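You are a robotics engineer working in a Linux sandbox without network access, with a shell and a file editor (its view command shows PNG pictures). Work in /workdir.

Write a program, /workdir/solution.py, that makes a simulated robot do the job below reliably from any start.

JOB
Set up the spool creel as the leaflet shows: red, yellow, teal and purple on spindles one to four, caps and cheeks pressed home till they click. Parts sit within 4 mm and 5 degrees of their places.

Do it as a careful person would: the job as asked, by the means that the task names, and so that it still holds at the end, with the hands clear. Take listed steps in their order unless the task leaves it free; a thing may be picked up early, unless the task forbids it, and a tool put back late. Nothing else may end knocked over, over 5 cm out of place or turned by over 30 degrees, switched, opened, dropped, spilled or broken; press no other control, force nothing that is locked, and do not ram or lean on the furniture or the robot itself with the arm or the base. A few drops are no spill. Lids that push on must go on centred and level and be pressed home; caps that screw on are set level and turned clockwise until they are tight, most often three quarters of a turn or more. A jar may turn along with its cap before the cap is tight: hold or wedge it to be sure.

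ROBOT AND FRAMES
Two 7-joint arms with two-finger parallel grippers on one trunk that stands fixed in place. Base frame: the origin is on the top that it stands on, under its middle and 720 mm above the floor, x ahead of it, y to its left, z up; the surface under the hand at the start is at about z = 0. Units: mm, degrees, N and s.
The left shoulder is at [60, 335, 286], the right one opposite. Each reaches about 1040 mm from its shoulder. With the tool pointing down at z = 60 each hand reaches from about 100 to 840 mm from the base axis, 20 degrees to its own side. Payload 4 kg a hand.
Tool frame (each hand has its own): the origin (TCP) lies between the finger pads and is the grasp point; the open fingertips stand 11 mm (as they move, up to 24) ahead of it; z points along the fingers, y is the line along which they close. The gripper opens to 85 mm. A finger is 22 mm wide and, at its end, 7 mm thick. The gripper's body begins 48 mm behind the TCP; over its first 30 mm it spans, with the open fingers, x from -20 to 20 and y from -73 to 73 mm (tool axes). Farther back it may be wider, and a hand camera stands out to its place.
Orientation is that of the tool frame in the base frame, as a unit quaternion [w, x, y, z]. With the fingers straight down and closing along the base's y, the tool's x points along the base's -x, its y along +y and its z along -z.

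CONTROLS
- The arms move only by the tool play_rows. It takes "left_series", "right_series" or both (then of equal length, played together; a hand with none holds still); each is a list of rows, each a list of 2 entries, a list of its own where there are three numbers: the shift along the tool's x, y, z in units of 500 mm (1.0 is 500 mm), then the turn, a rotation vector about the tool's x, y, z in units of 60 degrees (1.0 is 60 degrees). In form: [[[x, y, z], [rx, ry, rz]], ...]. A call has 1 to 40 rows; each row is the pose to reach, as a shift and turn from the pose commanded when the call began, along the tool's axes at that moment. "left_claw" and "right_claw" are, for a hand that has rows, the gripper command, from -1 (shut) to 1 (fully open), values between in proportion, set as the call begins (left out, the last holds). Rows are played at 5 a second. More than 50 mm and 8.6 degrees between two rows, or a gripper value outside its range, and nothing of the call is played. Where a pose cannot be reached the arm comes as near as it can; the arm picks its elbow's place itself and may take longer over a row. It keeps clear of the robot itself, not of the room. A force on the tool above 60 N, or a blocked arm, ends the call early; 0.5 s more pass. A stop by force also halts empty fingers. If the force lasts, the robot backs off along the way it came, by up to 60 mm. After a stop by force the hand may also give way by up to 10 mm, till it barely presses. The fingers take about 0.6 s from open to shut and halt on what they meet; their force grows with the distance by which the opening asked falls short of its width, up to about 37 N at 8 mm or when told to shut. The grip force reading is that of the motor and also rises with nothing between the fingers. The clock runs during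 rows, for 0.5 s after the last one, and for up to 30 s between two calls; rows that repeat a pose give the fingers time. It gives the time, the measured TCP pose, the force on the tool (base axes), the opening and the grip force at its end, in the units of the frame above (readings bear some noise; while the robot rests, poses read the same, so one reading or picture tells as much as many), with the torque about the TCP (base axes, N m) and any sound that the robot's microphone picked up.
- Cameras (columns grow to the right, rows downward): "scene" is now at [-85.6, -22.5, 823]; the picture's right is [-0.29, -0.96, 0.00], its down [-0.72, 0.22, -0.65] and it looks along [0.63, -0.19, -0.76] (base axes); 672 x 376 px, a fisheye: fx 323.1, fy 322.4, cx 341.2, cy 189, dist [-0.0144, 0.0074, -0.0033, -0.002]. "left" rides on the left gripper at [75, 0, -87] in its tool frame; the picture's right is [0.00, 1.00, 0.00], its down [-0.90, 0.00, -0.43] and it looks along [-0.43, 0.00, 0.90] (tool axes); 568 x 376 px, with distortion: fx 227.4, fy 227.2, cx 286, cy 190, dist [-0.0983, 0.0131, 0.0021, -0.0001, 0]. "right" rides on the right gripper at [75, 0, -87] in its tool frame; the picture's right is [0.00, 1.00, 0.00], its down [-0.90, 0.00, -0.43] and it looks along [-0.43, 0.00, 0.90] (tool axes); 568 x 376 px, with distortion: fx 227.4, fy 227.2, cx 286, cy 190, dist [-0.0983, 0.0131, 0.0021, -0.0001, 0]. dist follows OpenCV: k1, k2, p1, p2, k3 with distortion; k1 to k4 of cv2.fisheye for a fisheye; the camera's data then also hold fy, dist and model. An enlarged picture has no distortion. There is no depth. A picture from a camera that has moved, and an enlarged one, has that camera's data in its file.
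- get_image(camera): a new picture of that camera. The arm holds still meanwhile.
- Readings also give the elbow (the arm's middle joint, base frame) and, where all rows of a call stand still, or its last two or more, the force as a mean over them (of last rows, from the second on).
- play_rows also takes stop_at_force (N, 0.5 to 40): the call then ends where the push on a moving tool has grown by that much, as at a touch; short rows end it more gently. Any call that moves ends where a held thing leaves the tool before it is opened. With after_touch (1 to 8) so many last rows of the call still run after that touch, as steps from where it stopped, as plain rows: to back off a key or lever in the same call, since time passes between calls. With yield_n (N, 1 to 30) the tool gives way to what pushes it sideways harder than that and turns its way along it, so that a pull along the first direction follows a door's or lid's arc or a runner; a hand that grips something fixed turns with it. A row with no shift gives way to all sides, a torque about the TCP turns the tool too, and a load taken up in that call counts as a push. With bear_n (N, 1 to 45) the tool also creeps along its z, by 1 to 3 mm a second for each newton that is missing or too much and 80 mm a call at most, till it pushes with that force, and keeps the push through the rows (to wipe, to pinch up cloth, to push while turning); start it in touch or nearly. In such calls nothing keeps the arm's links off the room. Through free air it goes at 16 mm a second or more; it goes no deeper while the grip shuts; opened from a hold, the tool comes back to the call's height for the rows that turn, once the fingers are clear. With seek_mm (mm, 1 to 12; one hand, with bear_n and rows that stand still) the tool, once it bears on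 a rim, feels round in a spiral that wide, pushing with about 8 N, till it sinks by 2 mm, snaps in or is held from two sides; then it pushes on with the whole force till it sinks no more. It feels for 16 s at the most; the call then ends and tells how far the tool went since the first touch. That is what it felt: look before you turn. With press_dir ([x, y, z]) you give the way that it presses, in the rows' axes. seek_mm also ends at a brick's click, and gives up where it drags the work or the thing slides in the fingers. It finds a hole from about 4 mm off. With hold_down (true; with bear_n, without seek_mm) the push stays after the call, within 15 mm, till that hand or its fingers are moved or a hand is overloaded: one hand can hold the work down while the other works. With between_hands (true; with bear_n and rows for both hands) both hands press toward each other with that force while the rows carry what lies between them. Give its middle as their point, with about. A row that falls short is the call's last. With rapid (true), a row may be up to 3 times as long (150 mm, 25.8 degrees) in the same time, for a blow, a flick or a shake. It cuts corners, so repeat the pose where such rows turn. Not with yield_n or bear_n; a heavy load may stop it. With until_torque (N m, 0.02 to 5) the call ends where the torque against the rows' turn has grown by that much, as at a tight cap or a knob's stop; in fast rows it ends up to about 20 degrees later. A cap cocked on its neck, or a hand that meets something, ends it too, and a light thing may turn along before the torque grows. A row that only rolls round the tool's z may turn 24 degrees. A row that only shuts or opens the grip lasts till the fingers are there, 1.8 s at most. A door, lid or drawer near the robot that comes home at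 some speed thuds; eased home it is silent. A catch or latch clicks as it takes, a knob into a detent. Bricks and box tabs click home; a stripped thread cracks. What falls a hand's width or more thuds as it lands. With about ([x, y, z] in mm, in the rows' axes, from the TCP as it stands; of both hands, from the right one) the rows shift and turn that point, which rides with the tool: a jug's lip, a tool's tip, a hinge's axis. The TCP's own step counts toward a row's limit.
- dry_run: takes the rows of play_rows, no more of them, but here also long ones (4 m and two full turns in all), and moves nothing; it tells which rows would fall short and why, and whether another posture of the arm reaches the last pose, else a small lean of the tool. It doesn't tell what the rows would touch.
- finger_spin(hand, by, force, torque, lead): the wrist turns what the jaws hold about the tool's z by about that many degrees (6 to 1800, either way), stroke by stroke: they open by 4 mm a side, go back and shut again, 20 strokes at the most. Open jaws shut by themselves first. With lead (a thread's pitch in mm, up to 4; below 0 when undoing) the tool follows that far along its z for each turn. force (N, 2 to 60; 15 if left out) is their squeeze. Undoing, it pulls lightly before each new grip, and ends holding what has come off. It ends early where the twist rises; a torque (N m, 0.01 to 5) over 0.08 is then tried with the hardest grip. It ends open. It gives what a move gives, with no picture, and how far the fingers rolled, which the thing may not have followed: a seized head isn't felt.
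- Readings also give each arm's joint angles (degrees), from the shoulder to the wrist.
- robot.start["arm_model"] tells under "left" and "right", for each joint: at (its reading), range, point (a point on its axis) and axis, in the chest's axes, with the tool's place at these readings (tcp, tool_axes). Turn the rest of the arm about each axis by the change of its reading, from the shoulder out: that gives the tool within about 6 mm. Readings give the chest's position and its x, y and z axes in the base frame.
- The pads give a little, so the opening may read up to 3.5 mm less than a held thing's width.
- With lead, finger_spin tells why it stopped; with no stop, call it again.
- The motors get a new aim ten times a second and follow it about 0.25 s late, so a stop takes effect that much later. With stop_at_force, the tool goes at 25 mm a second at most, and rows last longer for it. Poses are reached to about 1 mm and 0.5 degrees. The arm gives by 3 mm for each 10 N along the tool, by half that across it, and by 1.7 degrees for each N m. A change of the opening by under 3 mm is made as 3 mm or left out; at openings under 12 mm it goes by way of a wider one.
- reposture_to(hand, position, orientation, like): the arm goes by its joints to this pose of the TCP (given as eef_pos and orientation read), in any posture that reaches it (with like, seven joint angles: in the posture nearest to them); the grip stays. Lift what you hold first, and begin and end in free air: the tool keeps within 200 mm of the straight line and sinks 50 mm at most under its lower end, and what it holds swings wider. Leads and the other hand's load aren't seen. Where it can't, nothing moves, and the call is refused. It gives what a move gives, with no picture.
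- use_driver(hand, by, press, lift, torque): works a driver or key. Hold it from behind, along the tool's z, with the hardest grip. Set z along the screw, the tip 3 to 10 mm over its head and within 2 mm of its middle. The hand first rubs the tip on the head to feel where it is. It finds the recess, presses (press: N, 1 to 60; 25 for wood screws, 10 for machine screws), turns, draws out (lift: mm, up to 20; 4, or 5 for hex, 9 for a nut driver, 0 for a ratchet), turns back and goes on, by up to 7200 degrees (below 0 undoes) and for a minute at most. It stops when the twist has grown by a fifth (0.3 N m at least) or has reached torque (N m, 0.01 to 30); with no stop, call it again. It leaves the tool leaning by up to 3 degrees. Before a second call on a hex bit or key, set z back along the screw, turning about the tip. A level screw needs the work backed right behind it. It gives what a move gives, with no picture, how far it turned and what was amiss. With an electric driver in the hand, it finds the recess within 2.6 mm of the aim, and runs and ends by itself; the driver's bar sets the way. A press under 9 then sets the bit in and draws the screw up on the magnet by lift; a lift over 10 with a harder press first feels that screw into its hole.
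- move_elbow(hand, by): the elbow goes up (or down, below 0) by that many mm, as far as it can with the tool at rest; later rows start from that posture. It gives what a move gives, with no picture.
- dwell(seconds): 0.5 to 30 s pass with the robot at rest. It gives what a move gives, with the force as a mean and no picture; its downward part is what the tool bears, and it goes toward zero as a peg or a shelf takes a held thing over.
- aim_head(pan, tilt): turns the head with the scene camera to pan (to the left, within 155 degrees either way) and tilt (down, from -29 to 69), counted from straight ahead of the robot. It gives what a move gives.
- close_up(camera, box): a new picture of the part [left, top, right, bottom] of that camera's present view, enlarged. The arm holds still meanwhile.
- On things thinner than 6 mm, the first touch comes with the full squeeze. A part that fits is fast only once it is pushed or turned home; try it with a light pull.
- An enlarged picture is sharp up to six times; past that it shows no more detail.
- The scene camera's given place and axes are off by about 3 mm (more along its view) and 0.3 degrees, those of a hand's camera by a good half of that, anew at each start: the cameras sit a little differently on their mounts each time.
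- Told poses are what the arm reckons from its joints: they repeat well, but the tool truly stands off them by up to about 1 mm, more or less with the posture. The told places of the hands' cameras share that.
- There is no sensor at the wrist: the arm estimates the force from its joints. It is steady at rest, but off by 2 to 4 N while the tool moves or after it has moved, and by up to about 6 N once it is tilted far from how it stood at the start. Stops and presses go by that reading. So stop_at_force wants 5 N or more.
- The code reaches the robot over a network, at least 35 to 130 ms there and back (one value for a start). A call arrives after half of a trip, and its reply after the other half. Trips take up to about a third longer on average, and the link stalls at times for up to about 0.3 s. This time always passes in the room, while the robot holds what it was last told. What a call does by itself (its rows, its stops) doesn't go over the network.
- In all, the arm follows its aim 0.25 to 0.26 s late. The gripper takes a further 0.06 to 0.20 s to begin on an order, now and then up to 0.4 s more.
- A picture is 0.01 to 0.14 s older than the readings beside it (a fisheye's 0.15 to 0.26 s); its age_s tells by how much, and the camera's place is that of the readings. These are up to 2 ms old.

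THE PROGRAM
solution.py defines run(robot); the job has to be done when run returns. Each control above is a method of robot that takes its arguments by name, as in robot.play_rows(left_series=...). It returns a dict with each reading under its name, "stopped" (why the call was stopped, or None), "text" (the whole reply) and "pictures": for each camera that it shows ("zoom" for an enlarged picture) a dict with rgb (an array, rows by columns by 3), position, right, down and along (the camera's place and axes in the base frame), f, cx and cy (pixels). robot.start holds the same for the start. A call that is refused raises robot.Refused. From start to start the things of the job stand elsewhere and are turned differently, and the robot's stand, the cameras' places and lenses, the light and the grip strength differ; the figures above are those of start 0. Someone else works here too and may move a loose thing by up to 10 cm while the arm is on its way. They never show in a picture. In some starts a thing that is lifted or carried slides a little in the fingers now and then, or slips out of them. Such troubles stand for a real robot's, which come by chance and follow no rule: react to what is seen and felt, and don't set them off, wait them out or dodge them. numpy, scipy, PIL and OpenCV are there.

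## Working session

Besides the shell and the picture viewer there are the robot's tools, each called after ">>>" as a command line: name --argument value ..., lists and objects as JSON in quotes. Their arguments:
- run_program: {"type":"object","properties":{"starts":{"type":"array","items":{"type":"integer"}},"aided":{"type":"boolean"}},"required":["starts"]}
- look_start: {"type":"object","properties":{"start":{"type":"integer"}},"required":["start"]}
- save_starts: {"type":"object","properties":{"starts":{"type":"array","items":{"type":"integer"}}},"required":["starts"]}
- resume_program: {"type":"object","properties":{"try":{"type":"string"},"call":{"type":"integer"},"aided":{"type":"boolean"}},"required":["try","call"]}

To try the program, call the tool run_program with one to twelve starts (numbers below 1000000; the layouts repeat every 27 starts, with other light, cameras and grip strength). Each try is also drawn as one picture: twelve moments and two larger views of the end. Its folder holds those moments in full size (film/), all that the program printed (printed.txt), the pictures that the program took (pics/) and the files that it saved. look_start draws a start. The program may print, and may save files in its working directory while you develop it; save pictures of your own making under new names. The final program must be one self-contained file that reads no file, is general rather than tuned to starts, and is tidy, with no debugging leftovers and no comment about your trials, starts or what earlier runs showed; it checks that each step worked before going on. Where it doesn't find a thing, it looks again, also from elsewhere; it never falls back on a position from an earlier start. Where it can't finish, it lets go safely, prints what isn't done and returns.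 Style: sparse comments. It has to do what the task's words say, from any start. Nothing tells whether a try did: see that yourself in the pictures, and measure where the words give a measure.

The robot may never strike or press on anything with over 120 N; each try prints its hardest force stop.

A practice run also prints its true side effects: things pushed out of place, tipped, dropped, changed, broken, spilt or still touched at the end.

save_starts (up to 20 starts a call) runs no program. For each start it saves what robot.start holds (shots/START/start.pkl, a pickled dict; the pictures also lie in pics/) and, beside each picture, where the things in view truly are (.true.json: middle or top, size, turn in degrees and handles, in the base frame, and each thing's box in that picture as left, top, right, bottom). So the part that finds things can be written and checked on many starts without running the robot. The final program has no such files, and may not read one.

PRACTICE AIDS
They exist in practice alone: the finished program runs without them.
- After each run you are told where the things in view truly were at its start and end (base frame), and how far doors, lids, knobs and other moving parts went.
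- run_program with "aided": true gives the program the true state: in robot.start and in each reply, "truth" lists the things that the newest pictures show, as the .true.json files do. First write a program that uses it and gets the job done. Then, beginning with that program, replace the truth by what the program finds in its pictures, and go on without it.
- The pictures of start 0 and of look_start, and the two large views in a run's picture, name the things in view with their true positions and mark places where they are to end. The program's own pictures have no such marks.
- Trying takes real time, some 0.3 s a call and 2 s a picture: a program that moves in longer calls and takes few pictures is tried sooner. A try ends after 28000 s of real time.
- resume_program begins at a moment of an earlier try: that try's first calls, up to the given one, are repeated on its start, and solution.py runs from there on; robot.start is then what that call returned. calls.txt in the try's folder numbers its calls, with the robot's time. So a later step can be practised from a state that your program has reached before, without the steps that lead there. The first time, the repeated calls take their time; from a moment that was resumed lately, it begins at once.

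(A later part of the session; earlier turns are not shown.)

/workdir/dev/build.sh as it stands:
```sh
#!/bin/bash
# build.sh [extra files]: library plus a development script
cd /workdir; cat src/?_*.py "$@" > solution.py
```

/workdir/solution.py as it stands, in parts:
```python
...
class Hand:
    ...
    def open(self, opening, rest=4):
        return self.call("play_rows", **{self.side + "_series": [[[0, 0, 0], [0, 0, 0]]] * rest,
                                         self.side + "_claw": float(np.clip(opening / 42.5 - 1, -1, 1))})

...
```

```bash
cd /workdir; cat src/g_plan.py
```

```text
# ---------------------------------------------------------------- choosing postures and ways

PARKED = np.array([0, -25, 0, 50, 0, 55, 90.0])
CARRY = 138.0


def crowding(gaps, ample, least):
    """A cost that grows as the gaps shrink, and is infinite where one is too small."""
    return np.where(gaps.min(-1) < least, np.inf, (np.clip(1 - gaps / ample, 0, None) ** 2).sum(-1) * 8)


def lift_of(part):
    """How far a part has to rise to pass over everything."""
    return max(CARRY - part.corners()[:, 2].min(), 12)


def upward(lows, rise):
    """Tracks: for each pose, those on the way straight up from it."""
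    return np.stack([shift(z=rise * t) @ lows for t in (0, 0.08, 0.2, 0.35, 0.55, 0.75, 1)], 1)


def aside(poses, ahead):
    """The tool moved so that its camera sees what was under the load."""
    across = unit(poses[..., :3, 1] * [1, 1, 0])
    moved = poses.copy()
    moved[..., :3, 3] += ahead * np.cross(across, UP) + 22 * across
    return moved


def from_above(tools):
    return (tools[:, 2, 2] < -0.5) & (np.abs(tools[:, 2, 1]) < 0.5)


class Planner:
    def __init__(self, bench):
        self.bench = bench
        self.tried, self.shunned, self.snags = [], [], []

    def around(self, hand):
        """What the links of this hand's arm have to keep clear of."""
        return self.bench.obstacles(self.bench.posts[self.bench.hands.index(hand)], *self.bench.parts)

    def stances(self, hand, tracks, cost):
        """The best posture at the end of each track of tool poses, with its cost."""
        best, postures = np.full(len(tracks), np.inf), np.zeros((len(tracks), 7))
        things = self.around(hand) + [link for h in self.bench.hands if h is not hand for link in h.links(PARKED)]
        for third in range(-75, 76, 15):
            joints, room = hand.arm.inverse(tracks.reshape(-1, 4, 4), third)
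            joints, room = joints.reshape(len(tracks), -1, 7), room.reshape(len(tracks), -1).min(1)
            here = cost + crowding(room[:, None], 40, 5) + (third / 45) ** 2 + (np.ptp(joints, axis=1).max(1) / 40) ** 2
            for side, posture in self.shunned:
                here += 12 * (side == hand.side) * np.exp(-(np.abs(joints[:, -1] - posture).max(1) / 25) ** 2)
            live = np.flatnonzero(here < best)
            if len(live):
                balls = hand.arm.link_balls(joints[live][:, [0, -1]].reshape(-1, 7)).reshape(len(live), -1, 4)
                here = here[live] + crowding(clearance(balls, things, 70), 70, 12)
                better = live[here < best[live]]
                best[better], postures[better] = here[here < best[live]], joints[better, -1]
        return best, postures

    def room_for(self, tracks, gap, *without, least=0.5):
        """The cost of how near the hand comes to things along each track, and to where it has bumped before."""
        gaps = clearance(place_balls(tracks, hand_balls(round(min(gap, 85)))), self.bench.obstacles(*without), 18)
        cost = crowding(gaps, 18, least) + crowding(gaps, 3, least) / 2 + (tracks[:, 0, 2, 1] / 0.3) ** 2
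        for snag in self.snags:
            off = np.linalg.norm((finger_ends(tracks[:, 0], gap) - snag)[..., :2], axis=2).min(1)
            cost += 10 * np.exp(-(off / 20) ** 2)
        return cost

    def placings(self, part, grasp, tool, *without):
        """The ways to set a part down where it is, with the tool so in its frame: its poses, tracks and costs."""
        kind = kind_of(part.name)
        seats = (part.pose @ kind.turns)[from_above(part.pose @ kind.turns @ tool)]
        if not len(seats):
            return seats, seats, np.array([np.inf])
        tracks = upward(shift(z=grasp.let_go) @ seats @ tool, lift_of(part) - grasp.let_go)
        tracks = np.concatenate([tracks, aside(tracks[:, -1:], -15 if part.solid.long else 40)], 1)
        return seats, tracks, self.room_for(tracks, grasp.width + kind.slack, *without, least=-1.5)

    def pick(self, part, seat, *without):
        """The cost, hand, posture over the part, turn of the part and grasp that suit both the part and its seat."""
        kind, best = kind_of(part.name), (np.inf,)
        for grasp in sorted(kind.grasps, key=lambda grasp: grasp.cost):
            turns = kind.turns[from_above(part.pose @ kind.turns @ grasp.pose)]
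            if not len(turns) or grasp.cost > best[0]:
                continue
            ups = upward(part.pose @ turns @ grasp.pose, lift_of(part))
            up_cost = self.room_for(ups, grasp.opening, part, *without)
            if not np.isfinite(up_cost.min()):
                continue
            _, downs, down_cost = self.placings(part.at(seat), grasp, grasp.pose, part, *without)
            for hand in self.bench.hands if np.isfinite(down_cost.min()) else ():
                (a, starts), (b, ends) = self.stances(hand, ups, up_cost), self.stances(hand, downs, down_cost)
                total = (a + np.abs(starts - hand.joints).max(1) / 200)[:, None] + b + grasp.cost
                total += np.abs(starts[:, None] - ends).max(2) / 120
                if total.min() < best[0]:
                    i = total.min(1).argmin()
                    best = total.min(), hand, starts[i], turns[i], grasp
        return best

    def place(self, hand, seat):
        """The posture beside the seat, and the part's pose in it."""
        seats, tracks, cost = self.placings(hand.held.at(seat), hand.grasp, inv(hand.held.pose))
        if np.isfinite(cost.min()):
            cost, postures = self.stances(hand, tracks, cost)
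            cost += np.abs(postures - hand.joints).max(1) / 120
        if not np.isfinite(cost.min()):
            raise Awkward(f"the {hand.held.name} can't be set down as it is held")
        return postures[cost.argmin()], seats[cost.argmin()]

    def resting_places(self, part):
        """Poses in which the part could stand or lie in the clear, the handiest first."""
        bench, kind = self.bench, kind_of(part.name)
        low, high = bench.spots.min(0) + [140, 70, -1], bench.spots.max(0) - [140, 70, -1]
        spots = bench.spots[np.all((bench.spots > low) & (bench.spots < high), axis=1) & ~bench.unseen]
        others, rests = bench.things(part) + bench.room[1:], []
        for lie, turns in ((kind.upright, ANY_WAY[:1 if kind.free is ROUND else 12:3]), (kind.flat, ANY_WAY[::3])):
            poses = np.array([shift(*spot) @ T @ lie for spot in spots for T in turns])
            room = clearance(place_balls(poses, part.boxed(0).solid.balls), others, 70).min(1)
            worth = room - np.linalg.norm(poses[:, :3, 3] - part.middle, axis=1) / 25 - np.abs(poses[:, 1, 3]) / 15
            chosen = []
            for pose in poses[room > 15][np.argsort(-worth[room > 15])]:
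                if all(apart(pose, other) > 110 or np.linalg.norm(rotvec(inv(other) @ pose)) > 1 for other in chosen):
                    chosen.append(pose)
            rests += chosen[:8 * len(turns)]
        return rests

    def relay(self, part, seat):
        """A resting place from which the part can go to its seat or be stood up, and the plan to take it there."""
        rests = self.resting_places(part)
        for rest in rests:
            cost, *plan = self.pick(part, rest)
            onward = (self.pick(part.at(rest), goal, part)[0] for goal in [seat, *rests[:4]])
            if np.isfinite(cost) and any(map(np.isfinite, onward)):
                return rest, plan
        return None

    def meeting(self, giver, taker, grasp):
        """Postures in mid-air from which one hand can take the other's load, and the load's turn for that grasp."""
        poses = np.concatenate([shift(330, 0, 400) @ ANY_WAY @ turn(x=roll) for roll in (45, -45)])
        gives = poses @ inv(giver.held.pose)
        spin = min(TWO_WAYS, key=lambda T: (giver.held.pose @ T @ grasp.pose)[0, 0])
        tracks = np.stack([poses @ spin @ grasp.pose @ shift(z=-back) for back in (0, 50, 100)], 1)
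        facing = 20 * gives[:, 1, 2] * np.sign(giver.arm.shoulder[1])
        (a, held), (b, ready) = self.stances(giver, gives[:, None], facing), self.stances(taker, tracks, facing)
        return held[(a + b).argmin()], ready[(a + b).argmin()], spin

    def vantage(self, hand, point, distance, seen_from=(), part=None):
        """A posture from which the hand's camera sees the point, and from another side than before. A part there is
        to be hidden little, and to be seen in depth from the two sides together."""
        back = shift(*-(LENS + distance * unit(np.array([-0.25, 0, 1]))))
        tilts = (-30, -15, 0, 15, 35)
        poses = np.concatenate([shift(*point) @ ANY_WAY @ pointing_down(0, tilt) @ back for tilt in tilts])
        eyes = poses[:, :3] @ [*LENS, 1]
        cost = crowding(clearance(place_balls(poses, hand.balls()), self.bench.obstacles(), 60), 60, 25)
        cost += 6 * (1 + poses[:, 2, 2])
        for T in seen_from:
            cost += 5 * np.maximum(0, poses[:, :3, 1] @ T[:3, 1]) ** 2
            if part:
                line = T[:3, 1] if kind_of(part.name).free is ROUND else part.pose[:3, 0]
                cost += 25 * np.exp(-(np.cross(unit(eyes - point), unit(apply(T, LENS) - point)) @ line / 0.35) ** 2)
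        if part:
            marks = apply(part.pose, np.random.default_rng(0).choice(part.solid.outline(1e3 * UP)[0], 24))
            rays = np.tile(marks, (len(eyes), 1)), np.repeat(eyes, 24, 0)
            hidden = [thing.hides(*rays) for thing in self.bench.things(part)]
            cost += 40 * np.any(hidden, 0).reshape(-1, 24).mean(1)
        cost, postures = self.stances(hand, poses[:, None], cost)
        cost += np.abs(postures - hand.joints).max(1) / 120
        return cost.min(), postures[cost.argmin()]

    def touching(self, part, tracks, cost):
        """The hand, its posture and the number of the track that suit shut fingertips best."""
        cost, options = cost + self.room_for(tracks, 0, *self.bench.fallen, least=-1.5), []
        for hand in self.bench.hands:
            total, postures = self.stances(hand, tracks, cost)
            total += np.abs(postures - hand.joints).max(1) / 40
            options.append((total.min(), hand, postures[total.argmin()], total.argmin()))
        total, *best = min(options, key=lambda option: option[0])
        if not np.isfinite(total):
            raise Lost(part, "is where the fingers can't get at it")
        return best

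    def pressing(self, part):
        """The hand, its posture over a part, and the pose in which its shut fingertips rest on the part."""
        top = part.pose @ shift(z=part.solid.high[2]) @ kind_of(part.name).turns
        tools = np.concatenate([top @ pointing_down(yaw, tilt) @ shift(z=-fingertip(0))
                                for yaw, tilt in ((0, 0), (25, 0), (-25, 0), (0, 15), (0, -15))])
        hand, posture, k = self.touching(part, upward(tools, CARRY - top[0, 2, 3]), 600 * (1 + tools[:, 2, 2]))
        return hand, posture, tools[k]

    def dragging(self, part):
        """The same with the fingertips' edge just behind the top of a part, and the way that leads it clear."""
        above = part.middle + np.outer(np.arange(60), UP)
        top = above[part.distance(above) < 5][-1] - 5 * UP
        things, steps = self.bench.obstacles(part), (on_table(part.pose) @ ANY_WAY)[:, :3, 0]
        poses = np.array([[shift(*2 * UP + step * far) @ part.pose for far in (8, 20, 35)] for step in steps])
        cost = crowding(clearance(place_balls(poses, part.solid.balls), things, 3), 3, -2)
        cost += crowding(clearance(np.c_[top + 35 * steps, np.zeros(len(steps))], things, 70), 70, 0)
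        edges = np.concatenate([ANY_WAY @ pointing_down(0, tilt) @ shift(11 * np.sign(tilt), 0, -fingertip(0))
                                for tilt in (0, 25, -25, 45, -45, 60)])
        best, lift = np.argsort(cost)[:5], CARRY - top[2]
        tools = np.concatenate([shift(*top - 3 * step) @ edges for step in steps[best]])
        ways = np.repeat([shift(*40 * step) for step in steps[best]], len(edges), 0)
        tracks = np.concatenate([upward(ways @ tools, lift), upward(tools, lift)], 1)
        hand, posture, k = self.touching(part, tracks, 10 * np.repeat(cost[best], len(edges)))
        return hand, posture, tools[k], unit(ways[k, :3, 3])

    def is_free(self, hand, way):
        """Whether the arm may swing through these postures; near the ends it may be as close to things as there."""
        joints = np.concatenate([np.linspace(a, b, int(np.abs(b - a).max() / 3) + 2) for a, b in zip(way, way[1:])])
        poses = hand.arm.forward(joints)[0]
        other = [link for h in self.bench.hands if h is not hand for link in h.links()]
        other += [h.load for h in self.bench.hands if h is not hand and h.held]
        low = Thing(Solid(Piece(3000, 3000, (-500, 75))), np.eye(4))
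        gone = np.r_[0, np.cumsum(np.abs(np.diff(joints, axis=0)).max(1))][:, None]
        for balls, things in ((place_balls(poses, hand.balls()), self.bench.obstacles() + other + [low]),
                              (hand.arm.link_balls(joints), self.around(hand) + other)):
            gaps = clearance(balls, things, 25)
            need = np.minimum(np.minimum(gaps[0] + 0.3 * gone, gaps[-1] + 0.3 * (gone[-1] - gone)) - 3, 18)
            if np.any(gaps < need):
                return False
        return True

    def ways(self, hand, goal):
        """Lists of postures that lead to the goal, the plainest first."""
        start = hand.joints
        yield [start, goal]

        def lifted(joints, by):
            higher, room = hand.arm.inverse(shift(z=by) @ hand.arm.forward(joints[None])[0], joints[2])
            return higher[0] if room[0] > 2 else joints

        for by in (40, 100, 200, 300):
            yield [start, lifted((start + goal) / 2, by), goal]
            yield [start, lifted(start, by), lifted(goal, by), goal]
        random = np.random.default_rng(0)
        for k in range(150):
            a, b = lifted(start, random.uniform(0, 300)), lifted(goal, random.uniform(0, 300))
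            middle = lifted(a + (b - a) * random.uniform(size=7), 100) + random.normal(size=7) * (5 + k / 8)
            yield [start, a, np.clip(middle, *(hand.arm.limits + [5, -5]).T), b, goal]

    def travel(self, hand, goal):
        if np.abs(hand.joints - goal).max() < 1:
            return
        way = next((way for way in self.ways(hand, goal) if self.is_free(hand, way)), None)
        if way is None:
            raise Awkward("the arm finds no free way")
        for a, b in zip(way, way[1:]):
            if np.abs(b - a).max() > 0.5:
                hand.swing(a, b)

    def go(self, hand, goal):
        """Takes this arm to a posture, with the other one out of its way."""
        self.tried = [(hand.side, goal)]
        for other in self.bench.hands:
            if other is not hand and np.abs(other.joints - PARKED).max() > 8:
                self.travel(other, PARKED)
        self.travel(hand, goal)
```

```bash
cd /workdir; sed -n 1,260p src/h_job.py
```

```text
# ---------------------------------------------------------------- looking for things

class Lookout:
    def __init__(self, robot, bench, planner):
        self.robot, self.bench, self.planner, self.hands = robot, bench, planner, bench.hands
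        self.vantages = []

    def overview(self):
        """Three enlarged pictures of the head's camera that cover the table."""
        eye = self.robot.get_image(camera="scene")["pictures"]["scene"]
        K = np.array([[eye["f"], 0, eye["cx"]], [0, eye["fy"], eye["cy"]], [0, 0, 1]])
        axes, views = np.array([eye[k] for k in ("right", "down", "along")]), []
        for y in (-480, 0, 480):
            points = (grid((-40, 720), (y - 380, y + 380), 380.0).reshape(1, -1, 3) - eye["position"]) @ axes.T
            pixels = cv2.fisheye.projectPoints(points, np.zeros(3), np.zeros(3), K, np.array(eye["dist"], float))[0][0]
            box = np.clip([pixels.min(0), pixels.max(0)], 0, eye["rgb"].shape[1::-1]).astype(int).ravel().tolist()
            views.append(View(self.robot.close_up(camera="scene", box=box)["pictures"]["zoom"]))
        return views

    def survey(self):
        for hand in self.hands:
            hand.swing(hand.joints, PARKED)
        self.hands[0].call("aim_head", pan=0, tilt=69)
        views = self.overview()
        self.bench.find_fixtures(views)
        self.bench.find_walls(views)
        self.bench.take_stock(views)

    def prepare(self):
        """Whatever is still missing of the first survey and the cameras' calibration."""
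        bench = self.bench
        if not bench.fixtures:
            self.survey()
        self.search(lambda: len(bench.fixtures) == len(FIXTURES), bench.spots.mean(0))
        if len(bench.fixtures) < len(FIXTURES):
            raise Hopeless("a part of the kit is not to be seen")
        for hand in self.hands:
            if not hand.calibrated:
                self.calibrate(hand)

    def look_at(self, point, distance, hands=None, seen_from=(), part=None):
        """Brings the camera of the better placed hand over the point."""
        options = [(*self.planner.vantage(hand, point, distance, seen_from, part), hand)
                   for hand in hands or self.hands]
        cost, posture, hand = min(options, key=lambda option: option[0])
        if not np.isfinite(cost):
            raise Hiccup("no camera gets a view of that place")
        self.planner.go(hand, posture)
        return hand

    def search(self, found, near, name=None, reach=None):
        """Looks over the table until found() holds, also for a fallen part of that name: over all that is within
        reach of a place, or else over what hasn't been seen yet."""
        bench = self.bench
        left = np.linalg.norm(bench.spots - near * [1, 1, 0], axis=1) < reach if reach else bench.unseen
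        while not found() and left.any():
            spots = bench.spots[left]
            crowd = np.linalg.norm(spots[:, None] - spots, axis=2) < 150
            chosen = crowd[(np.minimum(crowd.sum(1), 20) / (200 + np.linalg.norm(spots - near, axis=1))).argmax()]
            left[np.flatnonzero(left)[chosen]] = False
            point = spots[chosen].mean(0)
            try:
                hand = self.look_at(point, 400, None, [T for p, T in self.vantages if np.linalg.norm(p - point) < 120])
            except Hiccup:
                continue
            self.vantages.append((point, hand.pose))
            if len(bench.fixtures) < len(FIXTURES):
                bench.find_fixtures([hand.look()])
            view, area = self.scan(hand, point, 200)
            if not reach:
                bench.take_stock([view], *area)
            if name and not found():
                self.find_fallen(hand, view, name, area)

    def scan(self, hand, point, reach):
        area = about(point[0], reach), about(point[1], reach)
        return hand.look(grid(*area, reach).reshape(-1, 3)), area

    def second_view(self, hand, part):
        self.look_at(part.middle, 200 + part.solid.radius / 2, [hand], [hand.pose], part)
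        return hand.look(part.corners(), 30)

    def find_fallen(self, hand, view, name, area):
        """Tries each way that the part might lie, level or propped up, and confirms the best from another side."""
        bench, things = self.bench, self.bench.things()

        def ranked(views, trials, least, overlap):
            results = []
            for part, spread, bonus in trials:
                pose, share = fit(views, part, spread, things)
                part = part.at(pose)
                if share > least and bench.has_room_for(part, overlap) and bench.shows_colour_of(part, views):
                    results.append((share + bonus, (part, spread, bonus)))
            return [trial for _, trial in sorted(results, key=lambda result: -result[0])]

        guesses = [new_part(name, guess) for guess in bench.guesses(view, name, *area)]
        trials = [(part, leeway(part, shifts, turns), bonus) for part in guesses if view.shows(part, things) > 0.3
                  for shifts, turns, bonus in (((4, 4, 0.7), (0, 0, 6), 0.08), ((5, 5, 4), (6, 6, 6), 0))]
        likely = ranked([view], trials, 0.6, 8)
        for _ in range(2):
            if likely:
                second = self.second_view(hand, likely[0][0])
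                shown = [second.shows(trial[0], things) > 0.3 for trial in likely]
                closer = ranked([view, second], list(itertools.compress(likely, shown))[:8], 0.6, 8)
                for part, spread, _ in ranked([view, second], closer, 0.7, 3):
                    share = fit([second], part, spread / 10, things)[1]
                    if share > kind_of(name).least and second.shows(part, things) > 0.25:
                        return bench.fallen.append(part)
                likely = [trial for trial, done in zip(likely[1:], shown[1:]) if not done]

    def hunt(self, lost):
        """Looks for a part around the place where it was last known."""
        bench = self.bench
        bench.forget(lost)
        known = len(bench.named(lost.name))
        for reach in (110, 260):
            self.search(lambda: len(bench.named(lost.name)) > known, lost.middle, lost.name, reach)

    def find_again(self, hand, name, spread, company=()):
        """Fits a fixture, with the parts in its company, to a picture: where it was, or else where its colours are."""
        thing = self.bench.fixtures[name]
        view = hand.look(thing.corners(), 40)

        def fitted(pose, spread):
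            thing.pose = pose
            mounted = [part for part in self.bench.assembled() if part.name in company]
            others = [t for t in self.bench.things(thing) if t.name not in company]
            return fit([view], [thing, *mounted], spread, [*others, hand.load] if hand.held else others)

        before = on_table(thing.pose)
        pose, share = fitted(before, spread)
        if share < 0.8:
            view = hand.look()
            for _, guess in PATTERNS[name].search([view], about(before[0, 3], 130), about(before[1, 3], 130)):
                other = fitted(guess, (8, 8, 1, 0.1, 0.1, 3))
                if other[1] > share + 0.1:
                    pose, share = other
        thing.pose = on_table(pose) if share > 0.45 else before
        if share <= 0.45:
            raise Hiccup(f"the {name} doesn't show clearly")
        return pose, view

    def calibrate(self, hand):
        """Finds how the camera sits on its mount, from views of the base from four sides."""
        base, tools, seen = self.bench.base, [], []
        for _ in range(4):
            self.look_at(base.middle, 290, [hand], tools)
            tools.append(hand.pose)
            pose, view = self.find_again(hand, "base", (6, 6, 2, 0.3, 0.3, 2))
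            seen.append(fit([view], base.at(pose), (1, 1, 2, 0.4, 0.4, 0.4), self.bench.things(base))[0])

        def misfit(x):
            X, B = pose_of(x[:6]), shift(*x[6:9]) @ turn(z=x[9]) @ shift(z=50)
            errors = [numbers(inv(B) @ W @ X @ inv(W) @ S @ shift(z=50)) / np.repeat([0.5, 0.1], 3)
                      for W, S in zip(tools, seen)]
            return np.r_[np.ravel(errors), x[:6] / np.repeat([2, 0.25], 3), x[8] / 0.7]

        best = least_squares(misfit, np.r_[np.zeros(6), base.pose[:3, 3], yaw_of(base.pose)])
        if np.abs(best.fun).max() > 4:
            raise Hiccup("the views of the base disagree")
        hand.correction, hand.calibrated = pose_of(best.x[:6]), True
        base.pose = shift(*best.x[6:8]) @ turn(z=best.x[9])

    def study(self, name):
        """Measures a fixture from near by, with what is on it."""
        bench, fixture = self.bench, self.bench.fixtures[name]
        hand, before = self.look_at(fixture.middle, 330), fixture.pose
        bench.studied.add(name)
        self.find_again(hand, name, (7, 7, 0.5, 0.1, 0.1, 3))
        if name == "board":
            view, area = self.scan(hand, fixture.middle, 130)
            bench.take_stock([view], *area)
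        if name == "rack":
            for part in bench.racked:
                part.pose = fixture.pose @ inv(before) @ part.pose

    def next_part(self, name):
        """The part of that name to take next: one that has fallen, or else the one seen best."""
        bench = self.bench
        store = "rack" if any(part.name == name for part in bench.racked) else "board"
        if store not in bench.studied:
            self.study(store)
        for _ in range(3):
            self.search(lambda: bench.named(name), bench.base.middle, name)
            if bench.named(name):
                return max(bench.named(name), key=lambda part: round(bench.scores.get(part, 1), 1))
            bench.unseen[:] = True
        raise Hopeless(f"no {name} is to be seen")

    def sight(self, hand, part):
        """Looks over the loose parts around the place of a part, and returns the part as it now stands."""
        if part in self.bench.racked:
            return part
        known = len(self.bench.named(part.name))
        view, area = self.scan(hand, part.middle, 130)
        self.bench.take_stock([view], *area)
        for there in [part] if part in self.bench.fallen else self.bench.named(part.name):
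            if apart(there.pose, part.pose) < 22:
                return there
        if len(self.bench.named(part.name)) < known:
            raise Lost(part, "is gone")
        raise Hiccup(f"the {part.name} has been moved")

    def check_load(self, hand):
        """Measures how the part sits in the fingers."""
        load, kind = hand.load, kind_of(hand.held.name)
        across, swivel = hand.pose[:3, 1], (0.4, 1.2 if kind.free is ROUND else 0.5, 0.4)
        spread = leeway(load, kind.slide, swivel, np.array([np.cross(across, UP), across, UP]))
        view, tips = hand.look(load.corners(), 12), apply(hand.pose, fingertip(hand.gap) * UP)
        pose, share = (fit if load.solid.long else best_fit)([view], load, spread)
        for sag in np.arange(3, load.corners()[:, 2].max() - tips[2] - 6, 3):
            slid = fit([view], load.at(shift(z=-sag) @ load.pose), spread)
            if slid[1] > share + 0.04:
                pose, share = slid
        if share < 0.5:
            raise Awkward(f"the {load.name} doesn't show in the fingers")
        hand.held = load.at(inv(hand.pose) @ pose)

    def examine(self, hand, part):
        """Measures a part that has been let go; a long or half hidden one from two sides."""
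        kind, things = kind_of(part.name), self.bench.things(part)
        views = [hand.look(part.corners(), 15)]
        spread = np.multiply((0.8, 0.8, 1.2, 0.8, 0.8, 0.5), kind.free)
        pose, share = best_fit(views, part, spread, things)
        if part.solid.long or share < 0.8 or misplacement(part, pose) > SEATED or views[0].shows(part, things) < 0.3:
            views.append(self.second_view(hand, part))
            pose, share = best_fit(views, part, spread, things)
            for T in kind.askew if share < 0.85 else ():
                other = fit(views, part.at(part.pose @ T), 4 * spread, things)
                if other[1] > share + 0.1:
                    pose, share = other
        if share < 0.55:
            raise Lost(part, "is not where it was let go")
        part.pose = pose


# ---------------------------------------------------------------- the job

SEATED = 3.0
TRIES = 20
HOPS = [(0, 0), (1, 0), (-1, 0), (0, 1), (0, -1), (1, 1), (-1, -1), (1, -1), (-1, 1)]


class Job:
    def __init__(self, robot):
        reading, self.sounds = dict(robot.start), []
        self.hands = [Hand(robot, side, reading, self.sounds) for side in ("left", "right")]
        self.bench = Bench(self.hands)
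        self.planner = Planner(self.bench)
        self.lookout = Lookout(robot, self.bench, self.planner)

    @property
    def holder(self):
        return next((hand for hand in self.hands if hand.held), None)

    @property
    def clicked(self):
        return self.sounds[-1:] == ["snap"]
```

```bash
cd /workdir; sed -n 260,520p src/h_job.py
```

```text
        return self.sounds[-1:] == ["snap"]

    def fetch(self, part, hand, posture, spin, grasp):
        """Takes up a part, as planned."""
        bench, kind = self.bench, kind_of(part.name)
        self.planner.go(hand, posture)
        hand.open(grasp.opening, rest=1)
        part, views = self.lookout.sight(hand, part), []
        level = np.abs(part.pose[2, :3]).max() > 0.9999
        spread = leeway(part, (3, 3, 0.8), (0, 0, 2)) if level else leeway(part, (2, 2, 2), (2, 2, 2))
        if part in bench.racked:
            spread = np.multiply((3, 1.5, 0.7, 1.5, 0.2, 1), kind.free)
        for near in (False, True):
            views.append(hand.look(part.corners(), 15))
            pose, share = best_fit(views, part, spread, bench.things(part))
            if share < 0.65 and (near or views[0].shows(part, bench.things(part)) > 0.3):
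                raise Lost(part, "doesn't show clearly")
            part.pose = pose
            tool = part.pose @ spin @ grasp.pose
            track = upward(tool[None], lift_of(part))
            if not np.isfinite(self.planner.room_for(track, grasp.opening, part, least=-0.7)[0]):
                raise Hiccup(f"there is no room for the fingers at the {part.name}")
            height = 0 if near else part.corners()[:, 2].max() + 12 - hand.lowest(tool)
            hand.approach(shift(z=hand.pose[2, 3] - tool[2, 3]) @ tool, shift(z=height) @ tool, rest=2)
        hand.open(0, rest=2)
        held = inv(hand.pose) @ part.pose @ spin
        held[1, 3] = inv(grasp.pose)[1, 3]
        if abs(hand.gap - grasp.width + 1) > 4 or hand.move(shift(z=15) @ tool, stop_at_force=20)["stopped"]:
            hand.open(grasp.opening)
            raise Lost(part, "doesn't come with the fingers")
        bench.forget(part)
        hand.held, hand.grasp = part.at(held), grasp
        hand.move(shift(z=max(lift_of(part), 15)) @ tool)

    def aim(self, hand, seat):
        """Brings the load beside its seat and measures both. Returns the pose that the load has to reach."""
        base, kind = self.bench.base, kind_of(hand.held.name)
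        for _ in range(4):
            posture, goal = self.planner.place(hand, base.pose @ seat)
            planned, goal = goal @ inv(hand.held.pose), inv(base.pose) @ goal
            self.planner.go(hand, posture)
            self.lookout.check_load(hand)
            pose, _ = self.lookout.find_again(hand, "base", (4, 4, 0.7, 0.1, 0.1, 1), ["cheek"] * kind.solid.long)
            if np.all(np.abs(numbers(inv(planned) @ pose @ goal @ inv(hand.held.pose))) < 8):
                break
        pose = shift(z=pose[2, 3]) @ on_table(pose)
        if not kind.solid.long:
            mouth = apply(pose @ seat, [(x, y, kind.entry - d) for x in (-22, 22) for y in (-22, 22) for d in (0, 20)])
            others = [*self.bench.things(base), hand.load]
            pose = fit([hand.look(mouth)], base.at(pose), (0.5, 0.5, 0.2, 0, 0, 0), others)[0]
        return pose @ goal

    def insert(self, hand, goal, hops):
        """Lowers the load gently into its seat, with these hops to the side as long as it lands on the rim.
        Returns whether it went in."""
        kind, let_go = kind_of(hand.held.name), hand.grasp.let_go
        seated = goal @ inv(hand.held.pose)
        deep = max(let_go + 4, (0.65 if kind.clicks else 0.4) * kind.entry)

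        def height():
            return hand.pose[2, 3] - seated[2, 3]

        for hop in hops:
            tool = shift(*goal[:2, :2] @ hop * kind.hop) @ seated
            hand.approach(shift(z=height()) @ tool, shift(z=kind.entry + 6) @ tool)
            hand.settle(shift(z=kind.entry + 4) @ tool)
            hand.move(*[shift(z=(let_go or -3) + z) @ tool for z in np.linspace(7, 0, 6)], step=3.0, stop_at_force=8)
            if deep < height() < kind.entry - 10:
                hand.move(shift(z=let_go - height()) @ hand.pose, step=3.0, stop_at_force=15, yield_n=3)
            if height() < deep or self.clicked:
                return True
            hand.move(shift(z=kind.entry + 14 - height()) @ hand.pose)
        return False

    def mount(self, hand, seat):
        """Brings the load into its seat. After a miss it measures anew, if it can from another posture."""
        for hops in (HOPS[:1], HOPS[:5], HOPS):
            if self.insert(hand, self.aim(hand, seat), hops):
                return self.let_go(hand, self.bench.base.pose @ seat)
            self.planner.shunned += self.planner.tried
            self.rise(hand)
        raise Awkward(f"the {hand.held.name} doesn't find its way in")

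    def let_go(self, hand, pose):
        """Leaves the load at that pose, and returns it."""
        part, hand.held = hand.held.at(pose), None
        self.bench.fallen.append(part)
        hand.open(hand.grasp.width + kind_of(part.name).slack, rest=3)
        self.rise(hand)
        return part

    def rise(self, hand):
        by = CARRY - hand.lowest(hand.pose)
        if by > 2:
            hand.move(shift(z=by) @ hand.pose)

    def touch(self, hand, posture, tool):
        """Sets the shut fingertips on a part."""
        hand.open(0, rest=1)
        self.planner.go(hand, posture)
        hand.approach(shift(z=10) @ tool)
        hand.move(shift(z=-8) @ tool, step=4.0, stop_at_force=8)

    def bear(self, hand, force, way=np.eye(4), rest=1):
        hand.move(way @ hand.pose, step=4.0, rest=rest, bear_n=force, press_dir=(-UP @ hand.pose[:3, :3]).tolist())

    def leave(self, hand):
        hand.move(shift(z=15) @ hand.pose)
        self.rise(hand)
        hand.open(50, rest=1)

    def press(self, part):
        """Presses a part from above until it clicks. Returns the hand."""
        hand, posture, tool = self.planner.pressing(part)
        self.touch(hand, posture, tool)
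        for force in (30, 45):
            if not self.clicked:
                self.bear(hand, force, rest=7)
        self.leave(hand)
        return hand

    def drag(self, part):
        """Draws a part that is hemmed in toward the clear, as far as it comes easily."""
        hand, posture, tool, way = self.planner.dragging(part)
        self.touch(hand, posture, tool)
        for _ in range(4):
            self.bear(hand, 6, shift(*10 * way))
            if np.hypot(*hand.force[:2]) > 13:
                break
            part.pose = shift(*10 * way) @ part.pose
        self.leave(hand)
        self.lookout.study("base")

    def hand_over(self, giver):
        """The other hand takes the load in mid-air, in the grasp that suits its seat."""
        taker, grasp = next(hand for hand in self.hands if hand is not giver), kind_of(giver.held.name).grasps[0]
        held, ready, spin = self.planner.meeting(giver, taker, grasp)
        self.planner.go(giver, held)
        taker.open(grasp.opening, rest=1)
        self.planner.travel(taker, ready)
        load, screens = giver.load, [Thing(fingers(round(giver.gap)), giver.pose), *giver.links()[:3]]
        pose, share = best_fit([taker.look(load.corners(), 15)], load, (2, 2, 2, 2, 2, 2), screens)
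        if share < 0.6:
            raise Awkward(f"the {load.name} doesn't show in the fingers")
        taker.approach(pose @ spin @ grasp.pose @ shift(z=-45), pose @ spin @ grasp.pose)
        taker.open(0, rest=2)
        if abs(taker.gap - grasp.width + 1) > 4:
            taker.open(grasp.opening)
            taker.move(taker.pose @ shift(z=-100))
            raise Awkward(f"the {load.name} doesn't pass to the other hand")
        giver.held, taker.held, taker.grasp = None, load.at(inv(grasp.pose)), grasp
        giver.open(giver.grasp.opening, rest=3)
        giver.move(giver.pose @ shift(z=-100))

    def set_aside(self, hand, rests):
        """Sets the load down on the first of these resting places that the arm can reach."""
        for rest in rests:
            with contextlib.suppress(Awkward):
                posture, goal = self.planner.place(hand, rest)
                self.planner.go(hand, posture)
                tool = goal @ inv(hand.held.pose)
                hand.approach(shift(z=hand.pose[2, 3] - tool[2, 3]) @ tool, shift(z=30) @ tool)
                hand.move(shift(z=-5) @ tool, step=4.0, stop_at_force=7)
                return self.let_go(hand, goal)
        raise Hiccup(f"there is no place to set the {hand.held.name} down")

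    def take(self, part, seat):
        """Fetches a part in a grasp that suits its seat, if need be by way of the other hand or a better place."""
        cost, *plan = self.planner.pick(part, seat)
        if np.isfinite(cost):
            return self.fetch(part, *plan)
        cost, *plan = self.planner.pick(part, part.pose)
        if np.isfinite(cost) and part.name == "reed" and lean_of(part.pose) > 45:
            self.fetch(part, *plan)
            self.lookout.check_load(self.holder)
            return self.hand_over(self.holder)
        relay = self.planner.relay(part, seat) if np.isfinite(cost) else None
        if relay:
            self.fetch(part, *relay[1])
            self.lookout.check_load(self.holder)
            self.set_aside(self.holder, relay[:1])
            raise Hiccup(f"the {part.name} had to be laid another way")
        if part in self.bench.fallen:
            self.drag(part)
        raise Lost(part, "lies where the fingers can't take it")

    def attempt(self, name, seat):
        bench, kind = self.bench, kind_of(name)

        def sits(part, pressed):
            return misplacement(part, bench.base.pose @ seat) < SEATED + 2 * (kind.clicks and not pressed)

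        self.lookout.prepare()
        if not self.holder:
            part = self.lookout.next_part(name)
            if not sits(part, pressed=False):
                self.take(part, bench.base.pose @ seat)
        hand = self.holder
        if hand:
            part = self.mount(hand, seat)
        self.lookout.examine(hand or self.lookout.look_at(part.middle, 250, part=part), part)
        if kind.clicks and not self.clicked and sits(part, pressed=False):
            self.lookout.examine(self.press(part.at(bench.base.pose @ seat)), part)
        if not sits(part, pressed=True):
            raise Hiccup(f"the {name} doesn't sit in its place")
        if kind.clicks and not self.clicked:
            raise Hiccup(f"the {name} doesn't click")
        bench.forget(part)
        bench.placed.append(part.at(seat))

    def recover(self, trouble):
        self.planner.shunned += self.planner.tried
        for hand in self.hands:
            self.rise(hand)
        if isinstance(trouble, Awkward) and self.holder:
            self.lookout.hunt(self.set_aside(self.holder, self.planner.resting_places(self.holder.load)))
        if isinstance(trouble, Bump) and not self.holder:
            self.planner.snags += list(trouble.tips)
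            self.lookout.study("base")
        if isinstance(trouble, Lost):
            self.lookout.hunt(trouble.part)

    def step(self, name, seat):
        for notes in (self.sounds, self.planner.shunned, self.planner.snags):
            notes.clear()
        trouble = None
        for _ in range(TRIES):
            try:
                if trouble:
                    self.recover(trouble)
                return self.attempt(name, seat)
            except Hiccup as hiccup:
                trouble = hiccup
        raise Hopeless(str(trouble))

    def withdraw(self):
        """Sets down whatever is still held, and takes both hands clear."""
        for hand in self.hands:
            try:
                self.rise(hand)
                if hand.held:
                    self.set_aside(hand, self.planner.resting_places(hand.load))
                self.planner.travel(hand, PARKED)
            except Hiccup as hiccup:
                print(f"The {hand.side} hand stays where it is: {hiccup}.")


def run(robot):
    job = Job(robot)
    try:
        while job.bench.remaining():
            job.step(*job.bench.remaining()[0])
    except Hopeless as reason:
        print(f"Stopped: {reason}.")
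    job.withdraw()
    missing = [name for name, _ in job.bench.remaining()]
    print("Not done: " + ", ".join(missing) + "." if missing else "The creel is set up.")
```

```bash
cd /workdir; cat dev/log.py | head -80; dev/build.sh dev/log.py; python3 -c "import ast;ast.parse(open('solution.py').read())"; tail -5 solution.py; python3 -m pyflakes --version 2>&1 | head -1
```

```text
# ---- development logging
import pickle, time, os, traceback, sys
np.set_printoptions(precision=2, suppress=True, linewidth=220)
_LOG = open('log.txt', 'w'); _T = {'t': 0, 'n': 0, 'fit': 0, 'truth': []}
os.makedirs('fits', exist_ok=True)
def log(*a): print('%6.1f #%d' % (_T['t'], _T['n']), *a, file=_LOG, flush=True)
class Spy:
    def __init__(s, r): s.r = r; s.start = r.start; s.Refused = r.Refused
    def __getattr__(s, name):
        f = getattr(s.r, name)
        def g(**k):
            try: r = f(**k)
            except s.r.Refused as e:
                log('REFUSED', name, e); raise
            _T['n'] += 1; _T['t'] = r.get('time_s', _T['t'])
            if r.get('truth'): _T['truth'] = r['truth']
            if name in ('play_rows', 'reposture_to'):
                side = k.get('hand') or ('left' if 'left_series' in k else 'right')
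                opts = {a: (np.round(b, 2).tolist()) for a, b in k.items() if a not in ('hand', 'position', 'orientation', 'like') and 'series' not in a}
                extra = {a: b for a, b in r.items() if b and not a.startswith(('left', 'right', 'chest', 'head ', 'stopped')) and a not in ('text', 'time_s', 'pictures', 'truth')}
                lines = ['STOP' if 'changed by as much' in r['stopped'] else 'STOP ' + r['stopped'][:150]] if r['stopped'] else []
                opts.pop('press_dir', 0)
                log('  ', name[:4], side[0], sys._getframe(2).f_back.f_code.co_name, len(k.get(side + '_series', ())), opts, np.array(r[side + '_eef_pos']), 'q', np.round(r[side + '_joint angles']).astype(int), 'F', np.round(r[side + '_ft_force'], 1), 'gap', r[side + '_finger_gap'], r[side + '_grasp_force'], extra or '', ' | '.join(lines)[:400])
            return r
        return g
_fit = fit
def _overlay(view, thing, others):
    im = (255 * (view.rgb[..., ::-1] / 255.) ** .7).astype('u1').copy()
    Pp, tn, out = thing.solid.outline(apply(inv(thing.pose), view.eye))
    seen = view.sees(apply(thing.pose, Pp + .35 * out), [thing, *others])
    for u in view.project(apply(thing.pose, Pp[seen])): cv2.circle(im, (int(round(u[0] * 16)), int(round(u[1] * 16))), 12, (255, 255, 0), -1, cv2.LINE_AA, 4)
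    return im
def _spec(t):
    for n, v in list(globals().items()):
        if v is t.solid: return n, t.pose, t.name
    return [(p.middle, p.half, p.axis, p.cut, p.drawn) for p in t.solid.pieces], t.pose, t.name
def fit(views, things, spread, others=()):
    pose, share = _fit(views, things, spread, others)
    who = sys._getframe(1).f_code.co_name
    if who in ('best_fit', '<listcomp>'): who = sys._getframe(2).f_code.co_name + '*'
    thing, *more = things if isinstance(things, list) else [things]
    if who != 'take_stock' and not (who == 'ranked' and (share < 0.72 or len(views) == 1 and share < 0.8)):
        _T['fit'] += 1; k = _T['fit']
        tr = _T['truth']; tr = tr.get('things', tr) if isinstance(tr, dict) else tr
        mid = thing.at(pose).middle; c = [t for t in tr if all(w in t['name'] for w in thing.name.split())]
        e = min([mid - t['centre'] for t in c], key=np.linalg.norm) if c else ''
        log('  fit', k, who, thing.name, 'share %.2f' % share, 'moved', numbers(inv(thing.pose) @ pose), 'at', pose[:3, 3], '%.1f' % yaw_of(pose), 'err', e)
        cv2.imwrite('fits/%03d.jpg' % k, _overlay(views[-1], thing.at(pose), others), [1, 88])
        pickle.dump(dict(views=[dict(rgb=cv2.imencode('.jpg', v.rgb, [1, 97])[1], axes=v.axes, eye=v.eye, f=v.f, centre=v.centre, size=v.size, screens=[_spec(t) for t in v.screens]) for v in views], thing=_spec(thing), more=[_spec(t) for t in more], spread=spread, others=[_spec(t) for t in others]), open('fits/%03d.pkl' % k, 'wb'))
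    return pose, share
def _wrap(cls, name, after=None):
    f = getattr(cls, name)
    def g(self, *a, **k):
        t0 = time.process_time()
        if not after: log(name.upper(), *[x if isinstance(x, str) else getattr(x, 'name', getattr(x, 'side', '')) for x in a])
        try: r = f(self, *a, **k)
        except Hiccup as e:
            if not hasattr(e, 'told'): log('!!', name, type(e).__name__, e); e.told = 1
            raise
        if after: log(name, '%.1fs' % (time.process_time() - t0), after(self, r, *a))
        return r
    setattr(cls, name, g)
for _n in ('step', 'take', 'fetch', 'aim', 'insert', 'recover', 'press', 'set_aside', 'drag', 'hand_over', 'inspect', 'withdraw'):
    if hasattr(Job, _n): _wrap(Job, _n)
for _n in ('calibrate', 'study', 'hunt', 'examine', 'find_fallen'): _wrap(Lookout, _n)
_wrap(Bench, 'take_stock', lambda b, r, *a: ' '.join('%s%.2f@%d,%d,%d' % (p.name[:3], b.scores.get(p, 0), *p.pose[:3, 3]) for p in b.loose))
_wrap(Planner, 'pick', lambda p, r, *a: (round(r[0], 1), r[1].side, r[2].round().tolist(), 'spin', round(yaw_of(r[3])), 'tilt', round(180 - lean_of(r[4].pose)), 'w', r[4].width) if len(r) > 1 else 'none')
_wrap(Lookout, 'calibrate', lambda j, r, h: numbers(h.correction))
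_wrap(Job, 'insert', lambda j, r, h, g, *a: ('height %.1f' if r else '!! MISS %.1f') % (h.load.pose[2, 3] - g[2, 3]))
_wrap(Job, 'attempt', lambda j, r, *a: 'ok')
_wrap(Lookout, 'examine', lambda j, r, h, p: 'off %.1f %s' % (min(misplacement(p, j.bench.base.pose @ s) for n, s in STEPS if n == p.name), p.name))
def _dump(job):
    b = job.bench
    d = dict(n=_T['n'], start={k: v for k, v in job.lookout.robot.start.items() if k in ('arm_model', 'chest position', 'chest axes')},
             pictures={k: {a: (c.shape if a == 'rgb' else c) for a, c in dict(p).items()} for k, p in job.lookout.robot.start['pictures'].items()},
             fixtures={k: _spec(t) for k, t in b.fixtures.items()}, spots=b.spots, unseen=b.unseen, studied=b.studied,
             hands=[(h.correction, h.calibrated) for h in job.hands], scores=[b.scores.get(p, 1) for p in b.loose],
             **{k: [_spec(t) for t in getattr(b, k)] for k in ('room', 'loose', 'racked', 'fallen', 'placed')})
        Job.__init__ = _init2
    try: _run(spy)
    except Exception:
        log(traceback.format_exc()); print(traceback.format_exc()[-300:])
    print('sim %.0f s, %d calls, cpu %.0f' % (_T['t'], _T['n'], time.process_time()))
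python3.13: No module named pyflakes
```

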